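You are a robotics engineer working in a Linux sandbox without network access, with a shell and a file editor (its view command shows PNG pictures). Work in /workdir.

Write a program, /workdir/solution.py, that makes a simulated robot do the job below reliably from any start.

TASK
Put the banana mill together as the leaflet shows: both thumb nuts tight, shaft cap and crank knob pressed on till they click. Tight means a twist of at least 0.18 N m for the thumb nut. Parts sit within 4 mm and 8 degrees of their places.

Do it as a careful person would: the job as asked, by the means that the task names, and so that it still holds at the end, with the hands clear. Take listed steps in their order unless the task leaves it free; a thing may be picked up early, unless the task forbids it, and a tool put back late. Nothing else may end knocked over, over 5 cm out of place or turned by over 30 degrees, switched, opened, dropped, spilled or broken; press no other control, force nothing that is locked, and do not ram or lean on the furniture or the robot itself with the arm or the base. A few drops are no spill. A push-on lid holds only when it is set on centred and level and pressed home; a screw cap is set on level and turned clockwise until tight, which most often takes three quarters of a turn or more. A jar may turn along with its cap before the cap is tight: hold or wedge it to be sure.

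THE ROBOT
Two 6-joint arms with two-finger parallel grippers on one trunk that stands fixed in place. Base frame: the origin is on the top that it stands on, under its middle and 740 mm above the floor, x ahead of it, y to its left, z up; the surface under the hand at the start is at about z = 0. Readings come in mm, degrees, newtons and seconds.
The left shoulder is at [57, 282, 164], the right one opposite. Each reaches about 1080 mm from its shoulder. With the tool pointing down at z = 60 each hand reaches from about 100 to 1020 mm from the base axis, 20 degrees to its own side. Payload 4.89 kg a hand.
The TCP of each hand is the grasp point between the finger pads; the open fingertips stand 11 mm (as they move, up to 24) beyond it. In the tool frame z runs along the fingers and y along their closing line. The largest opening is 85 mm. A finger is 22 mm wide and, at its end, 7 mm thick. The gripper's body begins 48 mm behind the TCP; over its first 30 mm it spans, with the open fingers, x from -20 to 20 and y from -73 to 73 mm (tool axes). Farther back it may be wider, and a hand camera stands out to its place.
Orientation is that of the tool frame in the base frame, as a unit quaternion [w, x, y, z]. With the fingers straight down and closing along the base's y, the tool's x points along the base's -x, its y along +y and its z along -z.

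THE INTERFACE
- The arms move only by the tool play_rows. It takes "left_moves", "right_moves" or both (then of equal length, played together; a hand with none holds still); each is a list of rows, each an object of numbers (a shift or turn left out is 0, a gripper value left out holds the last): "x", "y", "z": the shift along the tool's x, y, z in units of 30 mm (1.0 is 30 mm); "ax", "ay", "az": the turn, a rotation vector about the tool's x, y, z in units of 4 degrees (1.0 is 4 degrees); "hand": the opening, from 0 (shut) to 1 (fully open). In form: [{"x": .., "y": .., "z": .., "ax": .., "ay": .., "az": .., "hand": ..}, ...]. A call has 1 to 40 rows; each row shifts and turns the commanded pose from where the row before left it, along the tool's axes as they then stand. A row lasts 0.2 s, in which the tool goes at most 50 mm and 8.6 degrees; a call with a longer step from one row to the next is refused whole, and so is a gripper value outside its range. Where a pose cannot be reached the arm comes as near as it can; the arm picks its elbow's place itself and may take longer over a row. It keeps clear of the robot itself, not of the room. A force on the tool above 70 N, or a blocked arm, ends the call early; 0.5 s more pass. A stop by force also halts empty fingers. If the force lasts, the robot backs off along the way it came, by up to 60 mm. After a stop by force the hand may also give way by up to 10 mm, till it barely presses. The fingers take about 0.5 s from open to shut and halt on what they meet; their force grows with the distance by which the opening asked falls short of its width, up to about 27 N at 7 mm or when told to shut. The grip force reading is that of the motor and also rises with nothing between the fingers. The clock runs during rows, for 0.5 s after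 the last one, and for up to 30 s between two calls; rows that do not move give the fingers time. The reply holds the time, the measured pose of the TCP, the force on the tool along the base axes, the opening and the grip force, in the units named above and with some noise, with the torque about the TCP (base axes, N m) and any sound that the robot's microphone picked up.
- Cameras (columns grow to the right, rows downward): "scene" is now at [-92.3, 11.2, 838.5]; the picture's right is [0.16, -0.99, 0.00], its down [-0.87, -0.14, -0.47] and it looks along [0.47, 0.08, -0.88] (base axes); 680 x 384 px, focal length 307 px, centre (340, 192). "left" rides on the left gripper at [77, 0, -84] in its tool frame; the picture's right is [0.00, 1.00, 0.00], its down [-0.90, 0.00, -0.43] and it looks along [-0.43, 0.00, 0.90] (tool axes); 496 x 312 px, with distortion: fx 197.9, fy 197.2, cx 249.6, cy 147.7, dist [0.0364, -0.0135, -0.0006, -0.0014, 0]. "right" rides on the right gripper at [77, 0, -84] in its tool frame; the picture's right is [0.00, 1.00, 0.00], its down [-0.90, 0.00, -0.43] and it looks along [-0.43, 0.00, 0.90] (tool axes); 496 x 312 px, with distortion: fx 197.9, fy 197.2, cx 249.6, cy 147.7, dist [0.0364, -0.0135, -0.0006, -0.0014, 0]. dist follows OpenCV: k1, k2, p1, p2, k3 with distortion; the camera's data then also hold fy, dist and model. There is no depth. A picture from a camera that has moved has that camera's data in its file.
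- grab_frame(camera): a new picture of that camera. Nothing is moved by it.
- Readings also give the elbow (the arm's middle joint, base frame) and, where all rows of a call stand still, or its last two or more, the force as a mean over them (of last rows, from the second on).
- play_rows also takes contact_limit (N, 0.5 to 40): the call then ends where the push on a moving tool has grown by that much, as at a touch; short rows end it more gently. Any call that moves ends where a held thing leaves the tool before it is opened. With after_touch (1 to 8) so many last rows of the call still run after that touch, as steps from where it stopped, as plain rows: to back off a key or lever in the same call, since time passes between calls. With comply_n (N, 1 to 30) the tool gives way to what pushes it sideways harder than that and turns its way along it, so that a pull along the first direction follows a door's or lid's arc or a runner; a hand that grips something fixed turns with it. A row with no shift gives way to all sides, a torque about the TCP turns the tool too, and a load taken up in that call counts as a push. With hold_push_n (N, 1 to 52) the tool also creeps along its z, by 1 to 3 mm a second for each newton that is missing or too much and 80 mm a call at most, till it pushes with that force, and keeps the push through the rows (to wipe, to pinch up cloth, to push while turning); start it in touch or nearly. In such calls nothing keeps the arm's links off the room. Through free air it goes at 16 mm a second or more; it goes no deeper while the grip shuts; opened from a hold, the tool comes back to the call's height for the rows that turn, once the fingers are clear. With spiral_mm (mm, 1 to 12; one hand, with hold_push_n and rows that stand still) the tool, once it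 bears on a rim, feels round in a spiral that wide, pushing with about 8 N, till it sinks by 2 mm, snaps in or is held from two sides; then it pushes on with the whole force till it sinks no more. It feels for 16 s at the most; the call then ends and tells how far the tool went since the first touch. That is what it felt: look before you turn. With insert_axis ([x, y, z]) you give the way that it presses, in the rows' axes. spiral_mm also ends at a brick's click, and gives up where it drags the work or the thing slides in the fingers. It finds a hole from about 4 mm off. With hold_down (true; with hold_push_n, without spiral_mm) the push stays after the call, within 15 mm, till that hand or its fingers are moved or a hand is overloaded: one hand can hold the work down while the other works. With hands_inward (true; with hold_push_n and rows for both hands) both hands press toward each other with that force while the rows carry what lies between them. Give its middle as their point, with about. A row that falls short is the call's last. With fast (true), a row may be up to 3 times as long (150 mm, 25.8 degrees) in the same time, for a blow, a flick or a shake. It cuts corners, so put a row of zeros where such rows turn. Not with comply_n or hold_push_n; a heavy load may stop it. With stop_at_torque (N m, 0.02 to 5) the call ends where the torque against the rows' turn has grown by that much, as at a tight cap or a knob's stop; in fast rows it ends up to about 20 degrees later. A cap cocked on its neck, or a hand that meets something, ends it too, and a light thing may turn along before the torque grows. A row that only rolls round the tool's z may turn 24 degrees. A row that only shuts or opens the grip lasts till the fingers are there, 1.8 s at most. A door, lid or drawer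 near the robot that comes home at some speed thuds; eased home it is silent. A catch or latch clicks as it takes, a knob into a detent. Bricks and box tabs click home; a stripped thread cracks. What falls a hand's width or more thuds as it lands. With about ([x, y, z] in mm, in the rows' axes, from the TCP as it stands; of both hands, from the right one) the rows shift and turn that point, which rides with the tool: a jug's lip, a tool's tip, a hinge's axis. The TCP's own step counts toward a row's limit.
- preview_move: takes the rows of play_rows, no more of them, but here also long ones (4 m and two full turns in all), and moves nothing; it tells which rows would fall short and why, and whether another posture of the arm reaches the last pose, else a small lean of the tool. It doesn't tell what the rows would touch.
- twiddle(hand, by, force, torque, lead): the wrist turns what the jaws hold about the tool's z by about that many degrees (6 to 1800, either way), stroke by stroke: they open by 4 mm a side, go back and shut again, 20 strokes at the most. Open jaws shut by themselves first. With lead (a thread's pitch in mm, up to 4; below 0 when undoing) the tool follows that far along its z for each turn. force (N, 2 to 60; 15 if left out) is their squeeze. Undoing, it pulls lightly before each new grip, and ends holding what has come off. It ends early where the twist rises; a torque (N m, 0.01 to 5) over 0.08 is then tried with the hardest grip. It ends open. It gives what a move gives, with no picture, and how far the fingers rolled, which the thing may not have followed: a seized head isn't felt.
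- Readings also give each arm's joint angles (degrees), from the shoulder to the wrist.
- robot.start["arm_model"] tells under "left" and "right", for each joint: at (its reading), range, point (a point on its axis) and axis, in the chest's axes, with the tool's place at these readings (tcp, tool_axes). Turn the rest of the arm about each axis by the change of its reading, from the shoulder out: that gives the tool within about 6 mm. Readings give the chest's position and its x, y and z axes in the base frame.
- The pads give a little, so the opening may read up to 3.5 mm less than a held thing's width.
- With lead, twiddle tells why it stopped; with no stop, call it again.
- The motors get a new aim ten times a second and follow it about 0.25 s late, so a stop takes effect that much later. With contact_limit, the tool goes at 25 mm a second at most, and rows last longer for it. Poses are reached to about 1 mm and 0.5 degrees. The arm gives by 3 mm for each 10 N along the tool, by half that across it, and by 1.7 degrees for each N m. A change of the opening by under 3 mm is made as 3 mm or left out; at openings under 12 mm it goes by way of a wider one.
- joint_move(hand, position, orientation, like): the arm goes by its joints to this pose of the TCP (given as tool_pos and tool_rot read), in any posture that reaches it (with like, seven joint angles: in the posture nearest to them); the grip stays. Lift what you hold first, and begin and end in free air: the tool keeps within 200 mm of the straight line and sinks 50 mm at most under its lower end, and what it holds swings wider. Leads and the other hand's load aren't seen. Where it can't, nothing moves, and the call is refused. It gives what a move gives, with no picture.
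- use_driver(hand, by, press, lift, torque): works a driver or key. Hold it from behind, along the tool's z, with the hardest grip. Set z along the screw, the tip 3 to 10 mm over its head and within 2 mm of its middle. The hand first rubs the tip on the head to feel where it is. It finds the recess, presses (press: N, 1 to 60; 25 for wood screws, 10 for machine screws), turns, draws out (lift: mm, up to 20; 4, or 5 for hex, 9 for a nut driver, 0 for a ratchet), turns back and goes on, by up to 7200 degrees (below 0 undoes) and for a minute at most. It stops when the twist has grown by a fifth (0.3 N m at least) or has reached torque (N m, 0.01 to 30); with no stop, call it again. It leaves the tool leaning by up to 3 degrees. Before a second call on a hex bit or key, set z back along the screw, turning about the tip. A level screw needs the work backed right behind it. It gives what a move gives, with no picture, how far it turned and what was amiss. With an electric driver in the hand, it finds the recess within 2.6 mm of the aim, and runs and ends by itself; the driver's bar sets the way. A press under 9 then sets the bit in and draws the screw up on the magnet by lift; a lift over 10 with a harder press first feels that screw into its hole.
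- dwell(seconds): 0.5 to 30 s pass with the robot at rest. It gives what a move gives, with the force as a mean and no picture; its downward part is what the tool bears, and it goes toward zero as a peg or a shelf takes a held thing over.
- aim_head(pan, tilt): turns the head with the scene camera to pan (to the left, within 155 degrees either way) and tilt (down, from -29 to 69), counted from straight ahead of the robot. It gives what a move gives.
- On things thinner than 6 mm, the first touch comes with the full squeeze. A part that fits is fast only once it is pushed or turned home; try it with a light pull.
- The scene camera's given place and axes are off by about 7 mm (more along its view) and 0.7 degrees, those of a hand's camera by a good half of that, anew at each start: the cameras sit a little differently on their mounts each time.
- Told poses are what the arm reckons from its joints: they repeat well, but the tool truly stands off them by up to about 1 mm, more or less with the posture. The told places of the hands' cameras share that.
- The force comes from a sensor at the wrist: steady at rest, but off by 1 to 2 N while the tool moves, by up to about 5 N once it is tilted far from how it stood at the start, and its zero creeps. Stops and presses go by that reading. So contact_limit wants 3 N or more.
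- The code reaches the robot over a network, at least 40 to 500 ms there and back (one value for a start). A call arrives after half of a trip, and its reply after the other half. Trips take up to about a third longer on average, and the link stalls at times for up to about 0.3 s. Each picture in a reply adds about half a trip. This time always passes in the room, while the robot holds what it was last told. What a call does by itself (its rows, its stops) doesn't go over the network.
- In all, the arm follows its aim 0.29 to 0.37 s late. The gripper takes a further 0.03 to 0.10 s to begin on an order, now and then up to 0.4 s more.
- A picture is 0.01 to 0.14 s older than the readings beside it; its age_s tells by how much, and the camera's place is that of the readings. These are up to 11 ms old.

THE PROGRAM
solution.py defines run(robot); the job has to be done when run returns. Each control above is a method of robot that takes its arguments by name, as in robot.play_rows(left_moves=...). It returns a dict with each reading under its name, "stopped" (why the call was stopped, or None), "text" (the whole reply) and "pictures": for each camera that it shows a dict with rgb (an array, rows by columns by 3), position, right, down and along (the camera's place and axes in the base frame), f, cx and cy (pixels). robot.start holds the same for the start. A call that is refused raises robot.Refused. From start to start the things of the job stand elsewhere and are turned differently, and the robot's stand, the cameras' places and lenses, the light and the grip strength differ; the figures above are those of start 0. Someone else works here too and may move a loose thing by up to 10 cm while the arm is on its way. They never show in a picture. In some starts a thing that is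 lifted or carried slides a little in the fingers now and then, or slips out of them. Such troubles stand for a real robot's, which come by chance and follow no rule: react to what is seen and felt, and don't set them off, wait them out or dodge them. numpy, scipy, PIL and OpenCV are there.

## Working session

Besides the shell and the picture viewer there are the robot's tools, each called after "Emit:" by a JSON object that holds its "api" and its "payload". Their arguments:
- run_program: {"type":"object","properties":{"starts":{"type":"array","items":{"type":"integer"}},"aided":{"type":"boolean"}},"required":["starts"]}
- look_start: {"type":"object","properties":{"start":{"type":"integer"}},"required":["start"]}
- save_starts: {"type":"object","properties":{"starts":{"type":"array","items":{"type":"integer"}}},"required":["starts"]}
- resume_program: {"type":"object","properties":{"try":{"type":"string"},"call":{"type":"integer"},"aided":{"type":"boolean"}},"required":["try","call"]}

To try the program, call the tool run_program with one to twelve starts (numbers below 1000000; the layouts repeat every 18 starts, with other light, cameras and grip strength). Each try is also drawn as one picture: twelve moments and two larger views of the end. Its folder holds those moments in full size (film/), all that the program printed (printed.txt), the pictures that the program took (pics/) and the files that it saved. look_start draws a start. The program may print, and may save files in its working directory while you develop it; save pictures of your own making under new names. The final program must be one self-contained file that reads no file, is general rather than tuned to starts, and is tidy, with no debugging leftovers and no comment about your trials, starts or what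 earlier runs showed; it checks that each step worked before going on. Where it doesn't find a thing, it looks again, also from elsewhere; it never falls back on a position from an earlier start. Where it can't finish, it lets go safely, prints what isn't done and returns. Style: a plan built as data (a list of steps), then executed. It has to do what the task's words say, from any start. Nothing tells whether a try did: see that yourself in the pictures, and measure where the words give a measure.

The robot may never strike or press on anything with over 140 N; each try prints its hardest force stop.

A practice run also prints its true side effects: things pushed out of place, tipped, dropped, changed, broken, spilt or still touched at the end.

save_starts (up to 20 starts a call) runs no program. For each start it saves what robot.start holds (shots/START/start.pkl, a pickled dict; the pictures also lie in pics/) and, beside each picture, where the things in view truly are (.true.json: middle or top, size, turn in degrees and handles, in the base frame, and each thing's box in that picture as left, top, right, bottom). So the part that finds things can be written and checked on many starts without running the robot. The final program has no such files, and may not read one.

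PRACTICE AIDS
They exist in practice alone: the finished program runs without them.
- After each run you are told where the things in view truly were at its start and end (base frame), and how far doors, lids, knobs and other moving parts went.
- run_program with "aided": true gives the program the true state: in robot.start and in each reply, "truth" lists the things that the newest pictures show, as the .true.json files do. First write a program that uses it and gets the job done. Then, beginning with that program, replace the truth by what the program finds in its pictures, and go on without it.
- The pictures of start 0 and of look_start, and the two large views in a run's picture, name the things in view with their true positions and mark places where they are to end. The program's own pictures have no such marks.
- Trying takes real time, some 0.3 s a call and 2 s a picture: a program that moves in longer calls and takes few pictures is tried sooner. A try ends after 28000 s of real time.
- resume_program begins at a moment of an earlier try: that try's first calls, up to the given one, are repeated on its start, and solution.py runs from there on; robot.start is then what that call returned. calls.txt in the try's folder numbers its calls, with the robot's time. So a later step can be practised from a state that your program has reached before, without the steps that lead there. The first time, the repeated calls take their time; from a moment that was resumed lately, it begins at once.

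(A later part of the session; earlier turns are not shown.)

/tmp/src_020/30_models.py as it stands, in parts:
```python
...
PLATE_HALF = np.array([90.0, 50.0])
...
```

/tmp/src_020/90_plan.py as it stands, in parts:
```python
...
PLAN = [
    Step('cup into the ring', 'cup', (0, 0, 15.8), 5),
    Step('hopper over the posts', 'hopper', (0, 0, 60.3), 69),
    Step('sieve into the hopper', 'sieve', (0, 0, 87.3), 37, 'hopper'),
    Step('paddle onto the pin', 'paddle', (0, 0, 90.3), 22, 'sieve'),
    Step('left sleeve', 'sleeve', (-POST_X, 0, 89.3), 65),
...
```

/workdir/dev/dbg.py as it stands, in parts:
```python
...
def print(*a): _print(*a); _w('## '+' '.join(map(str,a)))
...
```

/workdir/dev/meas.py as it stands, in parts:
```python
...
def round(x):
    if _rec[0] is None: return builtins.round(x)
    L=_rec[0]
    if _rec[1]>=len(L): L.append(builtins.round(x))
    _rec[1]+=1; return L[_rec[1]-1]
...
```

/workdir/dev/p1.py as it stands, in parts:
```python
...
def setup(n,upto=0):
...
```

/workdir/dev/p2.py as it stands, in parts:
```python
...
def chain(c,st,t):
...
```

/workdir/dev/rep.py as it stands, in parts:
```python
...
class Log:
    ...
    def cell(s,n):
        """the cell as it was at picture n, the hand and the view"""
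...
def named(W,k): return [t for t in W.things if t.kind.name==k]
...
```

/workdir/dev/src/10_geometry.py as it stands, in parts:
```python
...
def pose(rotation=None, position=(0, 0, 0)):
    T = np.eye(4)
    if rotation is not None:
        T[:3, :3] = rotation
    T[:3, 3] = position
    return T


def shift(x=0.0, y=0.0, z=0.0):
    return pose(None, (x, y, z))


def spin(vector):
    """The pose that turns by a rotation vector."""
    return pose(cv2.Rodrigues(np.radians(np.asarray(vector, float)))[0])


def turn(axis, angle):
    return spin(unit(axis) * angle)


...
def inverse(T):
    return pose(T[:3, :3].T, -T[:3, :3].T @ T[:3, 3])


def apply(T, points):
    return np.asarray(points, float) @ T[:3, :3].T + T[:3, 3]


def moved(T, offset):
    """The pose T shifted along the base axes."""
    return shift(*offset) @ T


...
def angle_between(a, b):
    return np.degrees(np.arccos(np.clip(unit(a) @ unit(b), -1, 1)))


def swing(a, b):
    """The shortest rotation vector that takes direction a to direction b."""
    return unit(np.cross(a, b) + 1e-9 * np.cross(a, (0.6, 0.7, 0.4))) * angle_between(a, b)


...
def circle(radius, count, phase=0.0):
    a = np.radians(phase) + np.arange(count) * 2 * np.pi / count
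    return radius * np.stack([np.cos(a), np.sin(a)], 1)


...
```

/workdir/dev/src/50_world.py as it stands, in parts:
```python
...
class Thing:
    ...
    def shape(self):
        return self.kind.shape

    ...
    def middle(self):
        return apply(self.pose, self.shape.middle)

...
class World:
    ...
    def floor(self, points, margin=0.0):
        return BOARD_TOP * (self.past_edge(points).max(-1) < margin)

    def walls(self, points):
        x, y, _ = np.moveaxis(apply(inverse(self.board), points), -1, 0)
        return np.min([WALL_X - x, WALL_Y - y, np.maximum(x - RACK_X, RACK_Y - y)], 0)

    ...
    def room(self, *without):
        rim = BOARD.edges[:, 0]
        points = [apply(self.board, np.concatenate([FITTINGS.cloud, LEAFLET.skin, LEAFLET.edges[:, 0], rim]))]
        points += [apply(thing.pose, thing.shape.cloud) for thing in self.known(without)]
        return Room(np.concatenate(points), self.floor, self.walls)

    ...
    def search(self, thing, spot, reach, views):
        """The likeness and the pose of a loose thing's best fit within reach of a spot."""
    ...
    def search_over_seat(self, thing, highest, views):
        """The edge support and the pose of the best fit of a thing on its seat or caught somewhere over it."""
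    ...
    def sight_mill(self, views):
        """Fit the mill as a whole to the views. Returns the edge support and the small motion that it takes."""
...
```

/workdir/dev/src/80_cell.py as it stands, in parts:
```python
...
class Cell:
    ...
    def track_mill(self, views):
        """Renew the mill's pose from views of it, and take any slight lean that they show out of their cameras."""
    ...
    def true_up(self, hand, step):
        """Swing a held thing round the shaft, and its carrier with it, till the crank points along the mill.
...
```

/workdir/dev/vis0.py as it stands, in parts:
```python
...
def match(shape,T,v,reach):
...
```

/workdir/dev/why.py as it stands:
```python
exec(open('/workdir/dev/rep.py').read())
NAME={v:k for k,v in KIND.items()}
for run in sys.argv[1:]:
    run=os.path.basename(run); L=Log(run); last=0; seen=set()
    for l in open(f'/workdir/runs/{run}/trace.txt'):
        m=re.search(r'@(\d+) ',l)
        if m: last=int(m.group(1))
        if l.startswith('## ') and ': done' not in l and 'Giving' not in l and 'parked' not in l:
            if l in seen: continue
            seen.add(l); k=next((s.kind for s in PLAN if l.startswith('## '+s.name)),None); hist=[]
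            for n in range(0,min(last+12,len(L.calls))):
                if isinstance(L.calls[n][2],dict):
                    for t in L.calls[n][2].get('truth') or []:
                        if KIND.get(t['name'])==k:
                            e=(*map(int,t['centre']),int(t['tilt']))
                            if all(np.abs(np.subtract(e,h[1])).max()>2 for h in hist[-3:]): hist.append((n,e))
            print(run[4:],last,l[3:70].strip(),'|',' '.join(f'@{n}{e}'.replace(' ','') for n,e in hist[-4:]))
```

Emit:
{"api": "run_program", "payload": {"starts": [68,86,62,42,43,46,47,51,52,56,67,58], "aided": true}}

```text
start 68: the program ran to its end; ended at 1387 s after 423 calls; force stops 0; side effects: none; picture: runs/020_start68/film.png
truly, at the start (base frame, mm): yellow catch cup middle [273.0, 335.0, 36.0], turned -173.0 degrees; mill hopper middle [401.0, 307.0, 48.0], turned -84.0 degrees; sieve plate middle [113.0, 76.0, 12.0], turned -84.0 degrees; masher paddle middle [405.0, -146.0, 53.0], turned -90.0 degrees; spacer sleeve middle [266.0, -405.0, 8.0], turned 172.0 degrees; spacer sleeve middle [385.0, -322.0, 38.0], turned -4.0 degrees; bridge bar middle [210.0, 20.0, 30.0], turned -90.0 degrees; mill crank middle [172.0, -171.0, 28.0], turned 155.0 degrees; thumb nut middle [275.0, -266.0, 24.0], turned 98.0 degrees; thumb nut middle [287.0, -334.0, 24.0], turned -26.0 degrees; shaft cap middle [463.0, -12.0, 24.0], turned 60.0 degrees; crank knob middle [259.0, -176.0, 27.0], turned -144.0 degrees; mill leaflet middle [597.0, 20.0, 133.0], turned -90.0 degrees; mill base middle [325.0, 20.0, 93.0], turned -90.0 degrees; green prep board middle [325.0, 20.0, 15.0], turned -90.0 degrees
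truly, at the end (base frame, mm): yellow catch cup middle [325.0, 20.0, 52.0], turned 177.0 degrees; mill hopper middle [325.0, 19.0, 109.0], turned -90.0 degrees; sieve plate middle [325.0, 20.0, 115.0], turned -9.0 degrees; masher paddle middle [325.0, 13.0, 143.0], turned -89.0 degrees; spacer sleeve middle [324.0, -48.0, 126.0], turned -158.0 degrees; spacer sleeve middle [324.0, 87.0, 126.0], turned 54.0 degrees; bridge bar middle [325.0, 19.0, 152.0], turned -90.0 degrees; mill crank middle [325.0, 2.0, 168.0], turned -90.0 degrees; thumb nut middle [325.0, 87.0, 163.0], turned 131.0 degrees; thumb nut middle [324.0, -49.0, 163.0], turned 23.0 degrees; shaft cap middle [325.0, 19.0, 179.0], turned 60.0 degrees; crank knob middle [325.0, -20.0, 182.0], turned -67.0 degrees
cup into the ring: done
hopper over the posts: done
sieve into the hopper: done
paddle onto the pin: done
left sleeve: done
right sleeve: the right hand did not arrive (out of reach)
right sleeve: done
bridge over the posts: done
left thumb nut: done
right thumb nut: done
crank onto the shaft: done
shaft cap: done
crank knob: done

start 86: the program ran to its end; ended at 1760 s after 527 calls; force stops 0; side effects: none; picture: runs/020_start86/film.png
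truly, at the start (base frame, mm): yellow catch cup middle [273.0, 335.0, 36.0], turned -173.0 degrees; mill hopper middle [401.0, 307.0, 48.0], turned -84.0 degrees; sieve plate middle [113.0, 76.0, 12.0], turned -84.0 degrees; masher paddle middle [405.0, -146.0, 53.0], turned -90.0 degrees; spacer sleeve middle [266.0, -405.0, 8.0], turned 172.0 degrees; spacer sleeve middle [385.0, -322.0, 38.0], turned -4.0 degrees; bridge bar middle [210.0, 20.0, 30.0], turned -90.0 degrees; mill crank middle [172.0, -171.0, 28.0], turned 155.0 degrees; thumb nut middle [275.0, -266.0, 24.0], turned 98.0 degrees; thumb nut middle [287.0, -334.0, 24.0], turned -26.0 degrees; shaft cap middle [463.0, -12.0, 24.0], turned 60.0 degrees; crank knob middle [259.0, -176.0, 27.0], turned -144.0 degrees; mill leaflet middle [597.0, 20.0, 133.0], turned -90.0 degrees; mill base middle [325.0, 20.0, 93.0], turned -90.0 degrees; green prep board middle [325.0, 20.0, 15.0], turned -90.0 degrees
truly, at the end (base frame, mm): yellow catch cup middle [324.0, 18.0, 52.0], turned 179.0 degrees; mill hopper middle [325.0, 18.0, 109.0], turned -91.0 degrees; sieve plate middle [325.0, 18.0, 115.0], turned -4.0 degrees; masher paddle middle [324.0, 12.0, 143.0], turned -90.0 degrees; spacer sleeve middle [324.0, -49.0, 126.0], turned -112.0 degrees; spacer sleeve middle [325.0, 87.0, 126.0], turned 57.0 degrees; bridge bar middle [325.0, 18.0, 152.0], turned -90.0 degrees; mill crank middle [324.0, 1.0, 168.0], turned -90.0 degrees; thumb nut middle [325.0, 87.0, 163.0], turned 151.0 degrees; thumb nut middle [324.0, -49.0, 163.0], turned -2.0 degrees; shaft cap middle [324.0, 18.0, 179.0], turned 46.0 degrees; crank knob middle [324.0, -21.0, 182.0], turned -68.0 degrees
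cup into the ring: done
hopper over the posts: done
sieve into the hopper: done
paddle onto the pin: done
left sleeve: done
right sleeve: the sleeve slipped out of the fingers
right sleeve: done
bridge over the posts: done
left thumb nut: the nut slipped out of the fingers
left thumb nut: done
right thumb nut: done
crank onto the shaft: the crank slipped out of the fingers
crank onto the shaft: done
shaft cap: done
crank knob: done

start 62: the program ran to its end; ended at 1523 s after 478 calls; force stops 0; side effects: none; picture: runs/020_start62/film.png
truly, at the start (base frame, mm): yellow catch cup middle [184.0, 36.0, 28.0], turned 20.0 degrees; mill hopper middle [466.0, 329.0, 48.0], turned 34.0 degrees; sieve plate middle [203.0, 225.0, 26.0], turned 32.0 degrees; masher paddle middle [394.0, -155.0, 53.0], turned -170.0 degrees; spacer sleeve middle [415.0, -333.0, 38.0], turned -167.0 degrees; spacer sleeve middle [497.0, -278.0, 38.0], turned 176.0 degrees; bridge bar middle [260.0, 20.0, 30.0], turned -90.0 degrees; mill crank middle [238.0, -290.0, 28.0], turned -180.0 degrees; thumb nut middle [505.0, -230.0, 24.0], turned 5.0 degrees; thumb nut middle [519.0, -354.0, 24.0], turned 90.0 degrees; shaft cap middle [331.0, -177.0, 24.0], turned 6.0 degrees; crank knob middle [298.0, 62.0, 27.0], turned 93.0 degrees; mill leaflet middle [647.0, 20.0, 133.0], turned -90.0 degrees; mill base middle [375.0, 20.0, 93.0], turned -90.0 degrees; green prep board middle [375.0, 20.0, 15.0], turned -90.0 degrees
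truly, at the end (base frame, mm): yellow catch cup middle [374.0, 20.0, 52.0], turned 116.0 degrees; mill hopper middle [375.0, 21.0, 109.0], turned -91.0 degrees; sieve plate middle [375.0, 19.0, 115.0], turned 33.0 degrees; masher paddle middle [370.0, 22.0, 143.0], turned 148.0 degrees; spacer sleeve middle [374.0, -49.0, 126.0], turned -97.0 degrees; spacer sleeve middle [375.0, 88.0, 126.0], turned -125.0 degrees; bridge bar middle [375.0, 19.0, 152.0], turned -91.0 degrees; mill crank middle [374.0, 0.0, 168.0], turned -93.0 degrees; thumb nut middle [375.0, 88.0, 163.0], turned 33.0 degrees; thumb nut middle [374.0, -48.0, 163.0], turned 120.0 degrees; shaft cap middle [375.0, 19.0, 179.0], turned 99.0 degrees; crank knob middle [373.0, -21.0, 182.0], turned 56.0 degrees
cup into the ring: done
hopper over the posts: done
sieve into the hopper: done
paddle onto the pin: done
left sleeve: done
right sleeve: done
bridge over the posts: done
left thumb nut: done
right thumb nut: done
crank onto the shaft: done
shaft cap: the cap has moved
shaft cap: the cap is not where it was
shaft cap: done
crank knob: done

start 42: the program ran to its end; ended at 1291 s after 441 calls; force stops 0; side effects: none; picture: runs/020_start42/film.png
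truly, at the start (base frame, mm): yellow catch cup middle [221.0, 253.0, 36.0], turned 148.0 degrees; mill hopper middle [435.0, 350.0, 48.0], turned -90.0 degrees; sieve plate middle [308.0, 446.0, 28.0], turned -175.0 degrees; masher paddle middle [478.0, 124.0, 53.0], turned -167.0 degrees; spacer sleeve middle [355.0, -253.0, 38.0], turned -136.0 degrees; spacer sleeve middle [510.0, -159.0, 38.0], turned -64.0 degrees; bridge bar middle [260.0, 120.0, 30.0], turned -90.0 degrees; mill crank middle [187.0, 160.0, 12.0], turned -84.0 degrees; thumb nut middle [337.0, -133.0, 24.0], turned 46.0 degrees; thumb nut middle [462.0, -266.0, 24.0], turned 43.0 degrees; crank knob middle [231.0, -179.0, 27.0], turned -168.0 degrees; mill leaflet middle [647.0, 120.0, 133.0], turned -90.0 degrees; mill base middle [375.0, 120.0, 93.0], turned -90.0 degrees; green prep board middle [375.0, 120.0, 15.0], turned -90.0 degrees
truly, at the end (base frame, mm): yellow catch cup middle [373.0, 120.0, 52.0], turned 58.0 degrees; mill hopper middle [373.0, 120.0, 109.0], turned 90.0 degrees; sieve plate middle [373.0, 120.0, 115.0], turned 112.0 degrees; masher paddle middle [368.0, 123.0, 143.0], turned 150.0 degrees; bridge bar middle [372.0, 120.0, 152.0], turned -90.0 degrees; mill crank middle [373.0, 101.0, 168.0], turned -91.0 degrees; thumb nut middle [373.0, 188.0, 163.0], turned 55.0 degrees; thumb nut middle [374.0, 52.0, 163.0], turned 71.0 degrees; shaft cap middle [373.0, 120.0, 179.0], turned -67.0 degrees; crank knob middle [372.0, 79.0, 182.0], turned -69.0 degrees
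cup into the ring: done
hopper over the posts: done
sieve into the hopper: done
paddle onto the pin: done
left sleeve: done
right sleeve: done
bridge over the posts: done
left thumb nut: done
right thumb nut: done
crank onto the shaft: done
shaft cap: done
crank knob: done

start 43: the program ran to its end; ended at 1520 s after 456 calls; force stops 0; side effects: none; picture: runs/020_start43/film.png
truly, at the start (base frame, mm): yellow catch cup middle [115.0, -8.0, 20.0], turned -18.0 degrees; mill hopper middle [388.0, 331.0, 48.0], turned 159.0 degrees; sieve plate middle [116.0, 205.0, 12.0], turned 113.0 degrees; masher paddle middle [442.0, -11.0, 53.0], turned 103.0 degrees; spacer sleeve middle [276.0, -305.0, 38.0], turned 9.0 degrees; spacer sleeve middle [384.0, -160.0, 38.0], turned 103.0 degrees; bridge bar middle [210.0, 70.0, 30.0], turned -90.0 degrees; mill crank middle [254.0, -189.0, 28.0], turned 167.0 degrees; thumb nut middle [447.0, -194.0, 24.0], turned -127.0 degrees; thumb nut middle [347.0, -345.0, 14.0], turned -3.0 degrees; shaft cap middle [462.0, 140.0, 24.0], turned 27.0 degrees; crank knob middle [248.0, -247.0, 27.0], turned -147.0 degrees; mill leaflet middle [597.0, 70.0, 133.0], turned -90.0 degrees; mill base middle [325.0, 70.0, 93.0], turned -90.0 degrees; green prep board middle [325.0, 70.0, 15.0], turned -90.0 degrees
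truly, at the end (base frame, mm): yellow catch cup middle [324.0, 70.0, 52.0], turned 89.0 degrees; mill hopper middle [324.0, 70.0, 109.0], turned 90.0 degrees; sieve plate middle [323.0, 70.0, 115.0], turned 112.0 degrees; masher paddle middle [318.0, 73.0, 143.0], turned 150.0 degrees; spacer sleeve middle [324.0, 1.0, 126.0], turned 103.0 degrees; bridge bar middle [323.0, 70.0, 152.0], turned -89.0 degrees; mill crank middle [324.0, 51.0, 168.0], turned -90.0 degrees; thumb nut middle [323.0, 138.0, 163.0], turned -111.0 degrees; thumb nut middle [324.0, 2.0, 163.0], turned 88.0 degrees; shaft cap middle [324.0, 69.0, 179.0], turned 40.0 degrees; crank knob middle [324.0, 29.0, 182.0], turned -71.0 degrees
cup into the ring: the cup is not where it was
cup into the ring: done
hopper over the posts: done
sieve into the hopper: done
paddle onto the pin: done
left sleeve: done
right sleeve: done
bridge over the posts: done
left thumb nut: done
right thumb nut: done
crank onto the shaft: the crank slipped out of the fingers
crank onto the shaft: done
shaft cap: done
crank knob: done

start 46: the program ran to its end; ended at 1275 s after 423 calls; force stops 0; side effects: none; picture: runs/020_start46/film.png
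truly, at the start (base frame, mm): yellow catch cup middle [259.0, 252.0, 36.0], turned -176.0 degrees; mill hopper middle [394.0, 404.0, 48.0], turned 113.0 degrees; sieve plate middle [243.0, 469.0, 28.0], turned 162.0 degrees; masher paddle middle [480.0, -61.0, 53.0], turned 165.0 degrees; spacer sleeve middle [485.0, -166.0, 38.0], turned 93.0 degrees; spacer sleeve middle [351.0, -179.0, 38.0], turned 159.0 degrees; bridge bar middle [260.0, 120.0, 30.0], turned -90.0 degrees; mill crank middle [233.0, -205.0, 28.0], turned -79.0 degrees; thumb nut middle [325.0, -230.0, 24.0], turned -92.0 degrees; thumb nut middle [493.0, -250.0, 24.0], turned -54.0 degrees; shaft cap middle [380.0, -91.0, 24.0], turned 31.0 degrees; crank knob middle [310.0, -67.0, 27.0], turned -167.0 degrees; mill leaflet middle [647.0, 120.0, 133.0], turned -90.0 degrees; mill base middle [375.0, 120.0, 93.0], turned -90.0 degrees; green prep board middle [375.0, 120.0, 15.0], turned -90.0 degrees
truly, at the end (base frame, mm): yellow catch cup middle [375.0, 120.0, 52.0], turned 160.0 degrees; mill hopper middle [374.0, 119.0, 109.0], turned 91.0 degrees; sieve plate middle [375.0, 120.0, 115.0], turned 138.0 degrees; masher paddle middle [369.0, 123.0, 143.0], turned 150.0 degrees; spacer sleeve middle [373.0, 189.0, 126.0], turned 73.0 degrees; spacer sleeve middle [374.0, 52.0, 126.0], turned -165.0 degrees; bridge bar middle [374.0, 120.0, 152.0], turned -90.0 degrees; mill crank middle [375.0, 102.0, 168.0], turned -90.0 degrees; thumb nut middle [374.0, 188.0, 163.0], turned -82.0 degrees; thumb nut middle [374.0, 52.0, 163.0], turned -26.0 degrees; shaft cap middle [374.0, 120.0, 179.0], turned 77.0 degrees; crank knob middle [375.0, 80.0, 182.0], turned -67.0 degrees
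cup into the ring: done
hopper over the posts: done
sieve into the hopper: done
paddle onto the pin: done
left sleeve: done
right sleeve: done
bridge over the posts: done
left thumb nut: done
right thumb nut: done
crank onto the shaft: done
shaft cap: done
crank knob: done

start 47: the program ran to its end; ended at 1432 s after 452 calls; force stops 0; side effects: none; picture: runs/020_start47/film.png
truly, at the start (base frame, mm): yellow catch cup middle [166.0, 234.0, 20.0], turned 12.0 degrees; mill hopper middle [424.0, 381.0, 48.0], turned 77.0 degrees; sieve plate middle [293.0, 472.0, 28.0], turned 27.0 degrees; masher paddle middle [489.0, 127.0, 53.0], turned 119.0 degrees; spacer sleeve middle [453.0, -161.0, 38.0], turned -105.0 degrees; spacer sleeve middle [432.0, -265.0, 38.0], turned -54.0 degrees; bridge bar middle [260.0, 120.0, 30.0], turned -90.0 degrees; mill crank middle [273.0, -73.0, 28.0], turned 88.0 degrees; thumb nut middle [359.0, -167.0, 24.0], turned -80.0 degrees; thumb nut middle [510.0, -202.0, 24.0], turned -28.0 degrees; shaft cap middle [481.0, 247.0, 24.0], turned 136.0 degrees; crank knob middle [144.0, -182.0, 11.0], turned 144.0 degrees; mill leaflet middle [647.0, 120.0, 133.0], turned -90.0 degrees; mill base middle [375.0, 120.0, 93.0], turned -90.0 degrees; green prep board middle [375.0, 120.0, 15.0], turned -90.0 degrees
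truly, at the end (base frame, mm): yellow catch cup middle [375.0, 120.0, 52.0], turned -39.0 degrees; mill hopper middle [373.0, 120.0, 109.0], turned -90.0 degrees; sieve plate middle [374.0, 121.0, 115.0], turned -63.0 degrees; masher paddle middle [379.0, 124.0, 143.0], turned 30.0 degrees; spacer sleeve middle [373.0, 188.0, 126.0], turned -116.0 degrees; bridge bar middle [373.0, 121.0, 152.0], turned -90.0 degrees; mill crank middle [374.0, 104.0, 168.0], turned -89.0 degrees; thumb nut middle [374.0, 188.0, 163.0], turned -51.0 degrees; thumb nut middle [374.0, 52.0, 163.0], turned -11.0 degrees; shaft cap middle [374.0, 121.0, 179.0], turned 121.0 degrees; crank knob middle [375.0, 82.0, 182.0], turned -113.0 degrees
cup into the ring: the cup is not where it was
cup into the ring: done
hopper over the posts: done
sieve into the hopper: done
paddle onto the pin: done
left sleeve: done
right sleeve: done
bridge over the posts: done
left thumb nut: done
right thumb nut: done
crank onto the shaft: done
shaft cap: done
crank knob: done

start 51: the program ran to its end; ended at 1413 s after 419 calls; force stops 0; side effects: none; picture: runs/020_start51/film.png
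truly, at the start (base frame, mm): yellow catch cup middle [251.0, 358.0, 36.0], turned 140.0 degrees; mill hopper middle [433.0, 406.0, 48.0], turned -173.0 degrees; sieve plate middle [182.0, 236.0, 21.0], turned -10.0 degrees; masher paddle middle [403.0, -94.0, 53.0], turned 41.0 degrees; spacer sleeve middle [387.0, -277.0, 38.0], turned -167.0 degrees; spacer sleeve middle [494.0, -111.0, 38.0], turned -85.0 degrees; bridge bar middle [260.0, 120.0, 30.0], turned -90.0 degrees; mill crank middle [213.0, -80.0, 28.0], turned -88.0 degrees; thumb nut middle [461.0, -261.0, 24.0], turned -21.0 degrees; thumb nut middle [518.0, -254.0, 24.0], turned 105.0 degrees; shaft cap middle [507.0, 223.0, 24.0], turned 149.0 degrees; crank knob middle [314.0, -185.0, 27.0], turned -150.0 degrees; mill leaflet middle [647.0, 120.0, 133.0], turned -90.0 degrees; mill base middle [375.0, 120.0, 93.0], turned -90.0 degrees; green prep board middle [375.0, 120.0, 15.0], turned -90.0 degrees
truly, at the end (base frame, mm): yellow catch cup middle [374.0, 119.0, 52.0], turned 124.0 degrees; mill hopper middle [374.0, 119.0, 109.0], turned 90.0 degrees; sieve plate middle [375.0, 119.0, 115.0], turned -8.0 degrees; masher paddle middle [380.0, 122.0, 143.0], turned 30.0 degrees; spacer sleeve middle [374.0, 52.0, 126.0], turned -101.0 degrees; spacer sleeve middle [375.0, 187.0, 126.0], turned -101.0 degrees; bridge bar middle [374.0, 120.0, 152.0], turned -90.0 degrees; mill crank middle [375.0, 102.0, 168.0], turned -90.0 degrees; thumb nut middle [374.0, 52.0, 163.0], turned 12.0 degrees; thumb nut middle [374.0, 188.0, 163.0], turned 132.0 degrees; shaft cap middle [374.0, 119.0, 179.0], turned 150.0 degrees; crank knob middle [375.0, 80.0, 182.0], turned -143.0 degrees
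cup into the ring: done
hopper over the posts: done
sieve into the hopper: done
paddle onto the pin: done
left sleeve: done
right sleeve: done
bridge over the posts: done
left thumb nut: done
right thumb nut: done
crank onto the shaft: done
shaft cap: done
crank knob: done

start 52: the program ran to its end; ended at 1268 s after 425 calls; force stops 0; side effects: none; picture: runs/020_start52/film.png
truly, at the start (base frame, mm): yellow catch cup middle [313.0, 213.0, 36.0], turned 162.0 degrees; mill hopper middle [470.0, 331.0, 48.0], turned 93.0 degrees; sieve plate middle [174.0, 118.0, 20.0], turned 92.0 degrees; masher paddle middle [455.0, -146.0, 53.0], turned -90.0 degrees; spacer sleeve middle [332.0, -248.0, 38.0], turned -4.0 degrees; spacer sleeve middle [452.0, -344.0, 38.0], turned -167.0 degrees; bridge bar middle [260.0, 20.0, 30.0], turned -90.0 degrees; mill crank middle [260.0, -195.0, 28.0], turned 164.0 degrees; thumb nut middle [377.0, -200.0, 24.0], turned -100.0 degrees; thumb nut middle [437.0, -303.0, 24.0], turned 146.0 degrees; shaft cap middle [385.0, -123.0, 24.0], turned -63.0 degrees; crank knob middle [219.0, -126.0, 27.0], turned -41.0 degrees; mill leaflet middle [647.0, 20.0, 133.0], turned -90.0 degrees; mill base middle [375.0, 20.0, 93.0], turned -90.0 degrees; green prep board middle [375.0, 20.0, 15.0], turned -90.0 degrees
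truly, at the end (base frame, mm): yellow catch cup middle [374.0, 19.0, 52.0], turned 139.0 degrees; mill hopper middle [374.0, 20.0, 109.0], turned -90.0 degrees; sieve plate middle [373.0, 19.0, 115.0], turned 120.0 degrees; masher paddle middle [374.0, 13.0, 143.0], turned -90.0 degrees; spacer sleeve middle [373.0, -48.0, 126.0], turned 38.0 degrees; spacer sleeve middle [374.0, 88.0, 126.0], turned -100.0 degrees; bridge bar middle [374.0, 20.0, 152.0], turned -90.0 degrees; mill crank middle [375.0, 1.0, 168.0], turned -88.0 degrees; thumb nut middle [374.0, -48.0, 163.0], turned -101.0 degrees; thumb nut middle [374.0, 88.0, 163.0], turned -177.0 degrees; shaft cap middle [374.0, 19.0, 179.0], turned -106.0 degrees; crank knob middle [375.0, -21.0, 182.0], turned -68.0 degrees
cup into the ring: done
hopper over the posts: done
sieve into the hopper: done
paddle onto the pin: done
left sleeve: done
right sleeve: done
bridge over the posts: done
left thumb nut: done
right thumb nut: done
crank onto the shaft: done
shaft cap: done
crank knob: done

start 56: the program ran to its end; ended at 1463 s after 457 calls; force stops 0; side effects: none; picture: runs/020_start56/film.png
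truly, at the start (base frame, mm): yellow catch cup middle [162.0, 257.0, 20.0], turned -120.0 degrees; mill hopper middle [448.0, 426.0, 48.0], turned -95.0 degrees; sieve plate middle [311.0, 300.0, 28.0], turned 119.0 degrees; masher paddle middle [489.0, -4.0, 53.0], turned 96.0 degrees; spacer sleeve middle [526.0, -259.0, 38.0], turned -2.0 degrees; spacer sleeve middle [417.0, -242.0, 38.0], turned -118.0 degrees; bridge bar middle [260.0, 120.0, 30.0], turned -90.0 degrees; mill crank middle [175.0, 181.0, 10.0], turned -118.0 degrees; thumb nut middle [334.0, -158.0, 24.0], turned 138.0 degrees; thumb nut middle [510.0, -196.0, 24.0], turned -101.0 degrees; shaft cap middle [490.0, -94.0, 24.0], turned 165.0 degrees; crank knob middle [166.0, -111.0, 11.0], turned -65.0 degrees; mill leaflet middle [647.0, 120.0, 133.0], turned -90.0 degrees; mill base middle [375.0, 120.0, 93.0], turned -90.0 degrees
truly, at the end (base frame, mm): yellow catch cup middle [373.0, 119.0, 52.0], turned -116.0 degrees; mill hopper middle [373.0, 119.0, 109.0], turned 91.0 degrees; sieve plate middle [373.0, 120.0, 115.0], turned 92.0 degrees; masher paddle middle [368.0, 123.0, 143.0], turned 150.0 degrees; spacer sleeve middle [373.0, 188.0, 126.0], turned 57.0 degrees; spacer sleeve middle [373.0, 52.0, 126.0], turned -69.0 degrees; bridge bar middle [373.0, 120.0, 152.0], turned -90.0 degrees; mill crank middle [374.0, 102.0, 168.0], turned -89.0 degrees; thumb nut middle [373.0, 188.0, 163.0], turned 167.0 degrees; thumb nut middle [374.0, 52.0, 163.0], turned -88.0 degrees; shaft cap middle [374.0, 120.0, 179.0], turned -180.0 degrees; crank knob middle [375.0, 80.0, 182.0], turned -86.0 degrees
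cup into the ring: the cup has moved
cup into the ring: the cup is not where it was
cup into the ring: done
hopper over the posts: done
sieve into the hopper: done
paddle onto the pin: done
left sleeve: done
right sleeve: done
bridge over the posts: done
left thumb nut: done
right thumb nut: done
crank onto the shaft: done
shaft cap: done
crank knob: done

start 67: the program ran to its end; ended at 1448 s after 460 calls; force stops 0; side effects: none; picture: runs/020_start67/film.png
truly, at the start (base frame, mm): yellow catch cup middle [212.0, 313.0, 36.0], turned -173.0 degrees; mill hopper middle [433.0, 421.0, 48.0], turned 88.0 degrees; sieve plate middle [309.0, 331.0, 28.0], turned 4.0 degrees; masher paddle middle [479.0, -1.0, 53.0], turned 177.0 degrees; spacer sleeve middle [526.0, -225.0, 38.0], turned 48.0 degrees; spacer sleeve middle [343.0, -234.0, 38.0], turned 39.0 degrees; bridge bar middle [260.0, 120.0, 30.0], turned -90.0 degrees; mill crank middle [166.0, -14.0, 12.0], turned -11.0 degrees; thumb nut middle [527.0, -152.0, 24.0], turned 60.0 degrees; thumb nut middle [332.0, -312.0, 8.0], turned -165.0 degrees; shaft cap middle [510.0, 66.0, 24.0], turned 92.0 degrees; crank knob middle [189.0, 49.0, 11.0], turned 40.0 degrees; mill leaflet middle [647.0, 120.0, 133.0], turned -90.0 degrees; mill base middle [375.0, 120.0, 93.0], turned -90.0 degrees; green prep board middle [375.0, 120.0, 15.0], turned -90.0 degrees
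truly, at the end (base frame, mm): yellow catch cup middle [374.0, 119.0, 52.0], turned -152.0 degrees; mill hopper middle [373.0, 121.0, 109.0], turned -90.0 degrees; sieve plate middle [374.0, 120.0, 115.0], turned -40.0 degrees; masher paddle middle [368.0, 123.0, 143.0], turned 150.0 degrees; spacer sleeve middle [374.0, 52.0, 126.0], turned 92.0 degrees; spacer sleeve middle [373.0, 187.0, 126.0], turned 83.0 degrees; bridge bar middle [374.0, 121.0, 152.0], turned -90.0 degrees; mill crank middle [374.0, 102.0, 168.0], turned -91.0 degrees; thumb nut middle [374.0, 188.0, 163.0], turned 76.0 degrees; thumb nut middle [374.0, 52.0, 163.0], turned 29.0 degrees; shaft cap middle [374.0, 120.0, 179.0], turned 62.0 degrees; crank knob middle [373.0, 80.0, 182.0], turned 142.0 degrees
cup into the ring: done
hopper over the posts: done
sieve into the hopper: done
paddle onto the pin: done
left sleeve: done
right sleeve: done
bridge over the posts: done
left thumb nut: done
right thumb nut: the nut slipped out of the fingers
right thumb nut: done
crank onto the shaft: the left hand has no free way
crank onto the shaft: done
shaft cap: done
crank knob: done

start 58: the program ran to its end; ended at 1453 s after 456 calls; force stops 0; side effects: none; picture: runs/020_start58/film.png
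truly, at the start (base frame, mm): yellow catch cup middle [193.0, 259.0, 30.0], turned -59.0 degrees; mill hopper middle [453.0, 398.0, 48.0], turned 117.0 degrees; sieve plate middle [205.0, 419.0, 27.0], turned -154.0 degrees; masher paddle middle [420.0, -49.0, 53.0], turned -88.0 degrees; spacer sleeve middle [524.0, -212.0, 38.0], turned 79.0 degrees; spacer sleeve middle [428.0, -229.0, 38.0], turned 0.0 degrees; bridge bar middle [260.0, 120.0, 30.0], turned -90.0 degrees; mill crank middle [173.0, -125.0, 10.0], turned 122.0 degrees; thumb nut middle [347.0, -273.0, 24.0], turned -179.0 degrees; thumb nut middle [330.0, -230.0, 24.0], turned -174.0 degrees; shaft cap middle [472.0, 62.0, 24.0], turned -162.0 degrees; crank knob middle [259.0, -108.0, 27.0], turned -17.0 degrees; mill leaflet middle [647.0, 120.0, 133.0], turned -90.0 degrees; mill base middle [375.0, 120.0, 93.0], turned -90.0 degrees; green prep board middle [375.0, 120.0, 15.0], turned -90.0 degrees
truly, at the end (base frame, mm): yellow catch cup middle [373.0, 119.0, 52.0], turned -29.0 degrees; mill hopper middle [375.0, 119.0, 109.0], turned 90.0 degrees; sieve plate middle [374.0, 120.0, 115.0], turned -158.0 degrees; masher paddle middle [375.0, 113.0, 143.0], turned -86.0 degrees; spacer sleeve middle [374.0, 187.0, 126.0], turned 125.0 degrees; spacer sleeve middle [374.0, 51.0, 126.0], turned 59.0 degrees; bridge bar middle [374.0, 120.0, 152.0], turned -90.0 degrees; mill crank middle [374.0, 101.0, 168.0], turned -91.0 degrees; thumb nut middle [375.0, 187.0, 163.0], turned -138.0 degrees; thumb nut middle [374.0, 51.0, 163.0], turned -168.0 degrees; shaft cap middle [374.0, 120.0, 179.0], turned -98.0 degrees; crank knob middle [374.0, 79.0, 182.0], turned -160.0 degrees
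cup into the ring: done
hopper over the posts: done
sieve into the hopper: done
paddle onto the pin: done
left sleeve: done
right sleeve: done
bridge over the posts: done
left thumb nut: done
right thumb nut: done
crank onto the shaft: done
shaft cap: done
crank knob: done
```

```bash
cd /workdir/dev; export OMP_NUM_THREADS=1 OPENBLAS_NUM_THREADS=1; python why.py ../runs/020_*; cd ../runs; echo; grep -B14 "did not arrive" 020_start68/trace.txt | cut -c1-170; echo; grep -B12 -A6 "no free way" 020_start67/trace.txt | cut -c1-170; echo; grep "find(cup" 020_start4[37]/trace.txt
```

```text
start43 43 cup into the ring: the cup is not where it was | @0(115,-8,20,0) @40(104,42,20,0)
start43 334 crank onto the shaft: the crank slipped out of the fingers | @0(254,-189,28,0) @333(254,-189,58,0) @334(272,-155,28,0)
start47 43 cup into the ring: the cup is not where it was | @0(166,234,20,0) @40(88,260,20,0) @41(85,261,20,0)
start56 44 cup into the ring: the cup has moved | @0(162,257,20,0) @43(102,192,20,0) @44(97,186,20,0)
start56 48 cup into the ring: the cup is not where it was | @0(162,257,20,0) @43(102,192,20,0) @44(97,186,20,0)
start62 360 shaft cap: the cap has moved | @0(331,-177,24,0) @357(307,-122,24,0)
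start62 364 shaft cap: the cap is not where it was | @0(331,-177,24,0) @357(307,-122,24,0)
start67 273 right thumb nut: the nut slipped out of the fingers | @250(332,-312,8,180) @272(331,-313,38,180) @273(214,-188,24,0) @274(374,189,163,0)
start67 330 crank onto the shaft: the left hand has no free way | @0(166,-14,12,0)
start68 165 right sleeve: the right hand did not arrive (out of reach) | @154(325,87,196,1) @155(266,-405,8,90) @155(325,87,176,0) @156(324,87,127,0)
start86 207 right sleeve: the sleeve slipped out of the fingers | @194(361,-320,25,90) @206(361,-319,65,90) @207(367,-405,8,90) @207(325,88,127,0)
start86 298 left thumb nut: the nut slipped out of the fingers | @0(275,-266,24,0) @0(287,-334,24,0) @297(275,-266,54,0) @298(288,-217,24,0)
start86 403 crank onto the shaft: the crank slipped out of the fingers | @0(172,-171,28,0) @403(178,-183,28,0)

      @161 pic right
      @162 t426 play right_m=40 p[323.8 93.4 202.1] F[0.1 -1.0 0.0] w85.3
      @163 t427 play right_m=2 p[323.5 93.3 203.1] F[-0.4 -0.7 0.2] w85.3
      @164 pic right
 sight_mill(#3) -> [0.55 (0.3 0.5 0.5|t0 h-0)] 0.2s
 search_over_seat(sleeve 24 #3) -> [0.46 (324.1 87.0 105.1|t0 h60)] 0.2s
is_seated(sleeve 0.00) -> True 1.0s
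## left sleeve: done
plan(sleeve #48 True) -> None 2.9s
 plan(sleeve #24 False None) -> None 4.5s
 plan(sleeve #24 False None) -> right/w18/c38.4/tilt21>15 4.3s
plan_lay_down(sleeve) -> right/w18/c38.4/tilt21>15 8.8s
      @165 t447 play right_m=31 p[261.7 -421.2 91.9] F[-0.9 0.5 0.9] w85.3
examine(right sleeve) -> ! 0.1s
## right sleeve: the right hand did not arrive (out of reach)

      @325 pic left
 sight_mill(#2) -> [0.58 (0.8 -2.7 0.1|t0 h0)] 0.2s
examine_carrier(crank) -> None 1.2s
plan(crank #1 True) -> left/w24.4/c14.0/tilt0>0 1.9s
      @326 t1127 play left_mo=19 p[156.8 -16.2 98.6] F[1.2 -0.5 -1.1] w85.1
      @327 pic left
      @328 t1136 play left_mo=40 p[165.1 -26.8 114.5] F[0.2 -0.8 -1.1] w85.1
      @329 t1137 play left_mo=2 p[165.4 -27.6 97.6] F[0.6 -0.5 -1.0] w85.1
      @330 pic left
examine(left crank) -> #2 1.9s
plan(crank #1 True #1) -> left/w24.4/c14.3/tilt0>0 0.3s
pick(crank left/w24.4/c14.3/tilt0>0 #2) -> ! 2.4s
## crank onto the shaft: the left hand has no free way
      @331 t1145 play left_mo=13 p[376.0 109.7 250.7] F[0.0 -0.3 -1.7] w85.1
      @332 pic left
      @333 t1149 play left_mo=17 p[375.8 203.6 200.9] F[0.8 -0.9 -0.4] w85.1
      @334 pic left
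 sight_mill(#2) -> [0.60 (-0.3 1.4 -0.4|t0 h-0)] 0.2s
examine_carrier(crank) -> None 1.1s

020_start43/trace.txt: find(cup #16) -> [0.80 (115.5 -7.7 0.2|t0 h-2)] 8.5s
020_start43/trace.txt: find(cup #3) -> [0.82 (104.4 42.1 0.0|t0 h2)] 1.4s
020_start47/trace.txt: find(cup #16) -> [0.78 (166.6 234.1 0.4|t0 h17)] 1.8s
020_start47/trace.txt: find(cup #3) -> [0.87 (84.5 261.1 0.5|t1 h-3)] 1.3s
```

```bash
cd /workdir/runs; python - <<'E'
import glob,re,collections,numpy as np
R=collections.defaultdict(list)
for f in glob.glob('019_*/trace.txt')+glob.glob('020_*/trace.txt'):
    n=f[4:-10]; push=0; big=0
    for l in open(f):
        if 'hold_pu' in l: push+=1
        if l.startswith('take_aim'): push=0
        m=re.match(r'lower\(\w+ (\w+) .*-> (\S+)',l)
        if m and m[2]!='!': R['lower '+m[1]].append((float(m[2]),n)); R['pushes '+m[1]].append((push,n))
        m=re.match(r' *search_over_seat\((\w+) 24.*-> \[(\S+) \(\S+ \S+ ([\d.]+)',l)
        if m: R['seat '+m[1]].append((float(m[2]),n)); R['z '+m[1]].append((float(m[3]),n))
        m=re.match(r' *sight_mill.*-> \[(\S+)',l)
        if m: R['mill'].append((float(m[1]),n))
        m=re.match(r' *true_up.*-> (\S+)',l)
        if m: R['true_up'].append((float(m[1]),n))
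        m=re.search(r'hold_pu=(\d+).* h:(.*)',l)
        if m: R['click force'].append((int(m[1]),n))
        m=re.search(r'twid .* s:(.*?)( s:|$)',l)
        if m: R['tw '+re.sub(r'[\d.]+','#',m[1])[:70]].append((0,n))
for k in sorted(R):
    v=sorted(R[k]); print(k.ljust(14),len(v),' '.join(f'{a}({b[5:]})' for a,b in v[:2]),'..',v[len(v)//2][0],'..',' '.join(f'{a}({b[5:]})' for a,b in v[-3:]))
E
```

```text
click force    42 10(42) 10(56) .. 26 .. 26(62) 26(67) 26(68)
lower bridge   23 -0.78(43) -0.71(49) .. 0.23 .. 0.65(62) 0.67(37) 1.24(40)
lower cap      23 -3.01(62) -2.45(40) .. -0.1 .. 0.3(51) 0.65(43) 2.64(86)
lower crank    23 -3.56(62) -1.07(67) .. 0.16 .. 0.76(86) 0.79(37) 0.85(36)
lower cup      25 -4.19(36) -3.89(36) .. 1.03 .. 1.6(48) 1.85(58) 2.45(39)
lower hopper   24 -3.4(38) -1.12(67) .. -0.42 .. 0.18(50) 0.34(37) 0.36(40)
lower knob     23 -2.36(62) -1.39(45) .. -0.01 .. 0.4(86) 0.58(46) 1.16(56)
lower nut      46 -2.33(46) -2.03(40) .. -0.64 .. 1.88(62) 2.84(39) 2.92(41)
lower paddle   24 -2.84(38) -1.97(58) .. -0.4 .. 0.43(51) 2.94(62) 5.07(86)
lower sieve    24 -3.17(38) -1.05(51) .. -0.05 .. 0.61(46) 0.63(40) 0.83(67)
lower sleeve   47 -2.83(51) -2.59(39) .. -0.36 .. 0.35(45) 0.39(86) 0.52(62)
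mill           701 0.41(62) 0.42(39) .. 0.57 .. 0.72(46) 0.75(36) 0.79(40)
pushes bridge  23 0(37) 0(38) .. 0 .. 1(58) 1(62) 1(86)
pushes cap     23 0(36) 0(37) .. 0 .. 0(68) 0(86) 1(43)
pushes crank   23 0(36) 0(37) .. 0 .. 0(68) 0(86) 1(58)
pushes cup     25 0(36) 0(36) .. 0 .. 0(67) 0(68) 0(86)
pushes hopper  24 0(36) 0(37) .. 0 .. 0(67) 0(68) 0(86)
pushes knob    23 0(36) 0(37) .. 0 .. 1(44) 1(45) 1(62)
pushes nut     46 0(36) 0(36) .. 0 .. 0(68) 0(86) 0(86)
pushes paddle  24 0(36) 0(37) .. 0 .. 0(68) 1(62) 2(86)
pushes sieve   24 0(36) 0(37) .. 0 .. 0(67) 0(68) 0(86)
pushes sleeve  47 0(36) 0(36) .. 0 .. 1(39) 1(42) 1(51)
seat bridge    23 0.56(39) 0.57(51) .. 0.64 .. 0.69(42) 0.71(49) 0.71(56)
seat cap       45 0.51(53) 0.51(58) .. 0.59 .. 0.63(51) 0.64(42) 0.64(49)
seat crank     23 0.27(39) 0.3(38) .. 0.39 .. 0.43(43) 0.44(41) 0.44(46)
seat cup       24 0.53(62) 0.56(86) .. 0.63 .. 0.68(49) 0.68(50) 0.7(56)
seat hopper    24 0.48(39) 0.51(62) .. 0.57 .. 0.62(50) 0.63(40) 0.67(56)
seat knob      43 0.42(86) 0.45(62) .. 0.57 .. 0.64(58) 0.68(51) 0.69(51)
seat nut       92 0.42(49) 0.44(36) .. 0.56 .. 0.63(48) 0.65(41) 0.65(56)
seat paddle    24 0.25(58) 0.26(39) .. 0.31 .. 0.36(52) 0.37(50) 0.39(56)
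seat sieve     24 0.21(39) 0.22(58) .. 0.29 .. 0.37(44) 0.37(56) 0.39(46)
seat sleeve    47 0.38(37) 0.39(40) .. 0.5 .. 0.59(39) 0.59(67) 0.6(45)
true_up        46 -1.47(42) -1.36(45) .. 0.17 .. 1.32(62) 1.56(36) 1.76(45)
tw #           139 0(36) 0(36) .. 0 .. 0(86) 0(86) 0(86)
z bridge       23 147.3(52) 147.5(86) .. 148.1 .. 148.4(68) 148.5(51) 148.8(40)
z cap          45 170.7(52) 170.8(39) .. 171.7 .. 172.5(46) 172.6(40) 172.9(51)
z crank        23 155.3(53) 155.6(52) .. 156.3 .. 156.6(68) 156.7(38) 156.7(56)
z cup          24 30.8(48) 31.3(43) .. 31.8 .. 32.4(40) 32.6(37) 32.9(47)
z hopper       24 73.9(38) 75.6(67) .. 76.0 .. 76.5(51) 76.6(40) 76.7(37)
z knob         43 165.4(52) 165.5(67) .. 166.4 .. 167.4(46) 167.5(40) 167.5(51)
z nut          92 154.7(52) 154.8(39) .. 162.6 .. 163.9(40) 163.9(41) 164.0(62)
z paddle       24 105.8(67) 106.0(36) .. 106.2 .. 106.6(68) 106.7(51) 106.7(86)
z sieve        24 102.3(48) 102.4(44) .. 102.8 .. 103.1(47) 103.2(62) 103.4(46)
z sleeve       47 104.7(67) 104.7(86) .. 105.1 .. 105.4(51) 105.4(86) 105.6(51)
```

```bash
cd /workdir/dev; export OMP_NUM_THREADS=1 OPENBLAS_NUM_THREADS=1; grep -h twid ../runs/020_start46/trace.txt | cut -c1-260; cat > mc.py <<'E'
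exec(open('/workdir/dev/p2.py').read().split("if __name__=='__main__':\n  for")[0])
rng=np.random.default_rng(int(sys.argv[1])); t_end=time.time()+float(sys.argv[2])
while time.time()<t_end:
    n=int(rng.integers(18)); k=int(rng.integers(12)); F,c,W=setup(n,k); st=PLAN[k]
    t=next(t for t in W.things if t.kind.name==st.kind and t.seat is None); room=W.room(t)
    for _ in range(200):
        spot=t.middle*(1,1,0)+np.append(circle(rng.uniform(10,110),1,rng.uniform(0,360))[0],0)
        if W.walls(spot)<60 or min(np.linalg.norm(spot[:2]-f) for f in ((0,0),(60,420),(60,-420)))<85+t.shape.radius or spot[0]<60: continue
        down=t.kind.rests[int(rng.integers(len(t.kind.rests)))] if rng.random()<0.6 else -Z
        T=shift(*spot)@turn(Z,rng.uniform(0,360))@spin(swing(down,-Z))@shift(*-t.shape.middle); P=apply(T,t.shape.cloud); fl=W.floor(P)
        if fl.min()!=fl.max(): continue
        T=moved(T,(fl[0]-apply(T,t.shape.corners)[:,2].min())*Z)
        if room.tree.query(apply(T,t.shape.cloud))[0].min()>3 and (abs(apply(inverse(W.base.pose),spot)[:2])>PLATE_HALF).any(): break
    else: continue
    t.pose=T; b=apply(inverse(W.board),t.middle).round(); m0=t.middle.round(); near=room.tree.query(apply(T,t.shape.cloud))[0].min(); t0=time.time(); o,m=chain(c,st,t)
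    print('FAIL' if m is None else 'ok',n,k,st.kind,'tilt%.0f'%angle_between(T[:3,2],Z),m0,b[:2],'near%.0f'%near,' '.join(o),'%.0fs'%(time.time()-t0),'T=',np.round(T[:3].ravel(),3).tolist() if m is None else '',flush=True)
E
(python mc.py 1 1500 > /tmp/mc1.txt 2>&1 &)
cat > ab.py <<'E'
exec(open('/workdir/dev/rep.py').read())
import collections; R=collections.defaultdict(list)
for run in sys.argv[1:]:
    run=os.path.basename(run); L=Log(run); pics=[]; done=0
    for l in open(f'/workdir/runs/{run}/trace.txt'):
        m=re.search(r'@(\d+) pic',l)
        if m: pics.append(int(m.group(1)))
        if l.endswith(': done\n'):
            done+=1
            if done in (2,3,9,10):
                st=PLAN[done]; c,H,v=L.cell(pics[-1]); W=c.world; vs=[L.cell(p)[2] for p in pics[-3:]]
                t=[t for t in named(W,st.kind) if t.seat is None][0]; t.seat=shift(*st.seat); t.pose=W.base.pose@t.seat; c.track_mill(vs)
                R[st.kind].append(round(W.search_over_seat(t,24,vs)[0],2))
for k,v in R.items(): print(k,sorted(map(float,v)))
E
python ab.py ../runs/020_*
```

```text
      @248 t648 twid by=1800 force=20 torque=0.28 lead=1.25 p[374.2 188.1 182.6] F[-0.7 -0.5 -1.4] w38.9 s:7
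      @250 t710 twid by=1800 force=20 torque=0.28 lead=1.25 p[373.3 189.1 184.1] F[0.0 0.1 -0.7] w39.3 s:6
      @252 t746 twid by=1800 force=20 torque=0.28 lead=1.25 p[373.0 188.8 185.3] F[-0.6 0.1 -1.1] w39.3 s:the twist at the wrist rose to the torque asked for s:4
      @289 t886 twid by=1800 force=20 torque=0.28 lead=1.25 p[374.3 52.3 182.3] F[0.1 -0.5 -0.7] w39.9 s:7
      @291 t947 twid by=1800 force=20 torque=0.28 lead=1.25 p[374.3 52.3 183.4] F[-1.1 -0.8 -1.0] w39.3 s:6
      @295 t984 twid by=1800 force=20 torque=0.28 lead=1.25 p[374.1 51.8 185.0] F[-0.6 -0.6 -1.1] w39.3 s:the twist at the wrist rose to the torque asked for s:4
sieve [0.12, 0.15, 0.15, 0.15, 0.16, 0.16, 0.16, 0.17, 0.18, 0.19, 0.22, 0.25]
paddle [-0.01, -0.01, 0.0, 0.0, -0.0, -0.0, 0.01, 0.02, 0.03, 0.03, 0.03, 0.03]
crank [0.1, 0.1, 0.1, 0.12, 0.12, 0.13, 0.13, 0.13, 0.14, 0.14, 0.14, 0.17]
cap [0.08, 0.08, 0.09, 0.1, 0.11, 0.11, 0.11, 0.14, 0.15, 0.15, 0.16, 0.19]
```

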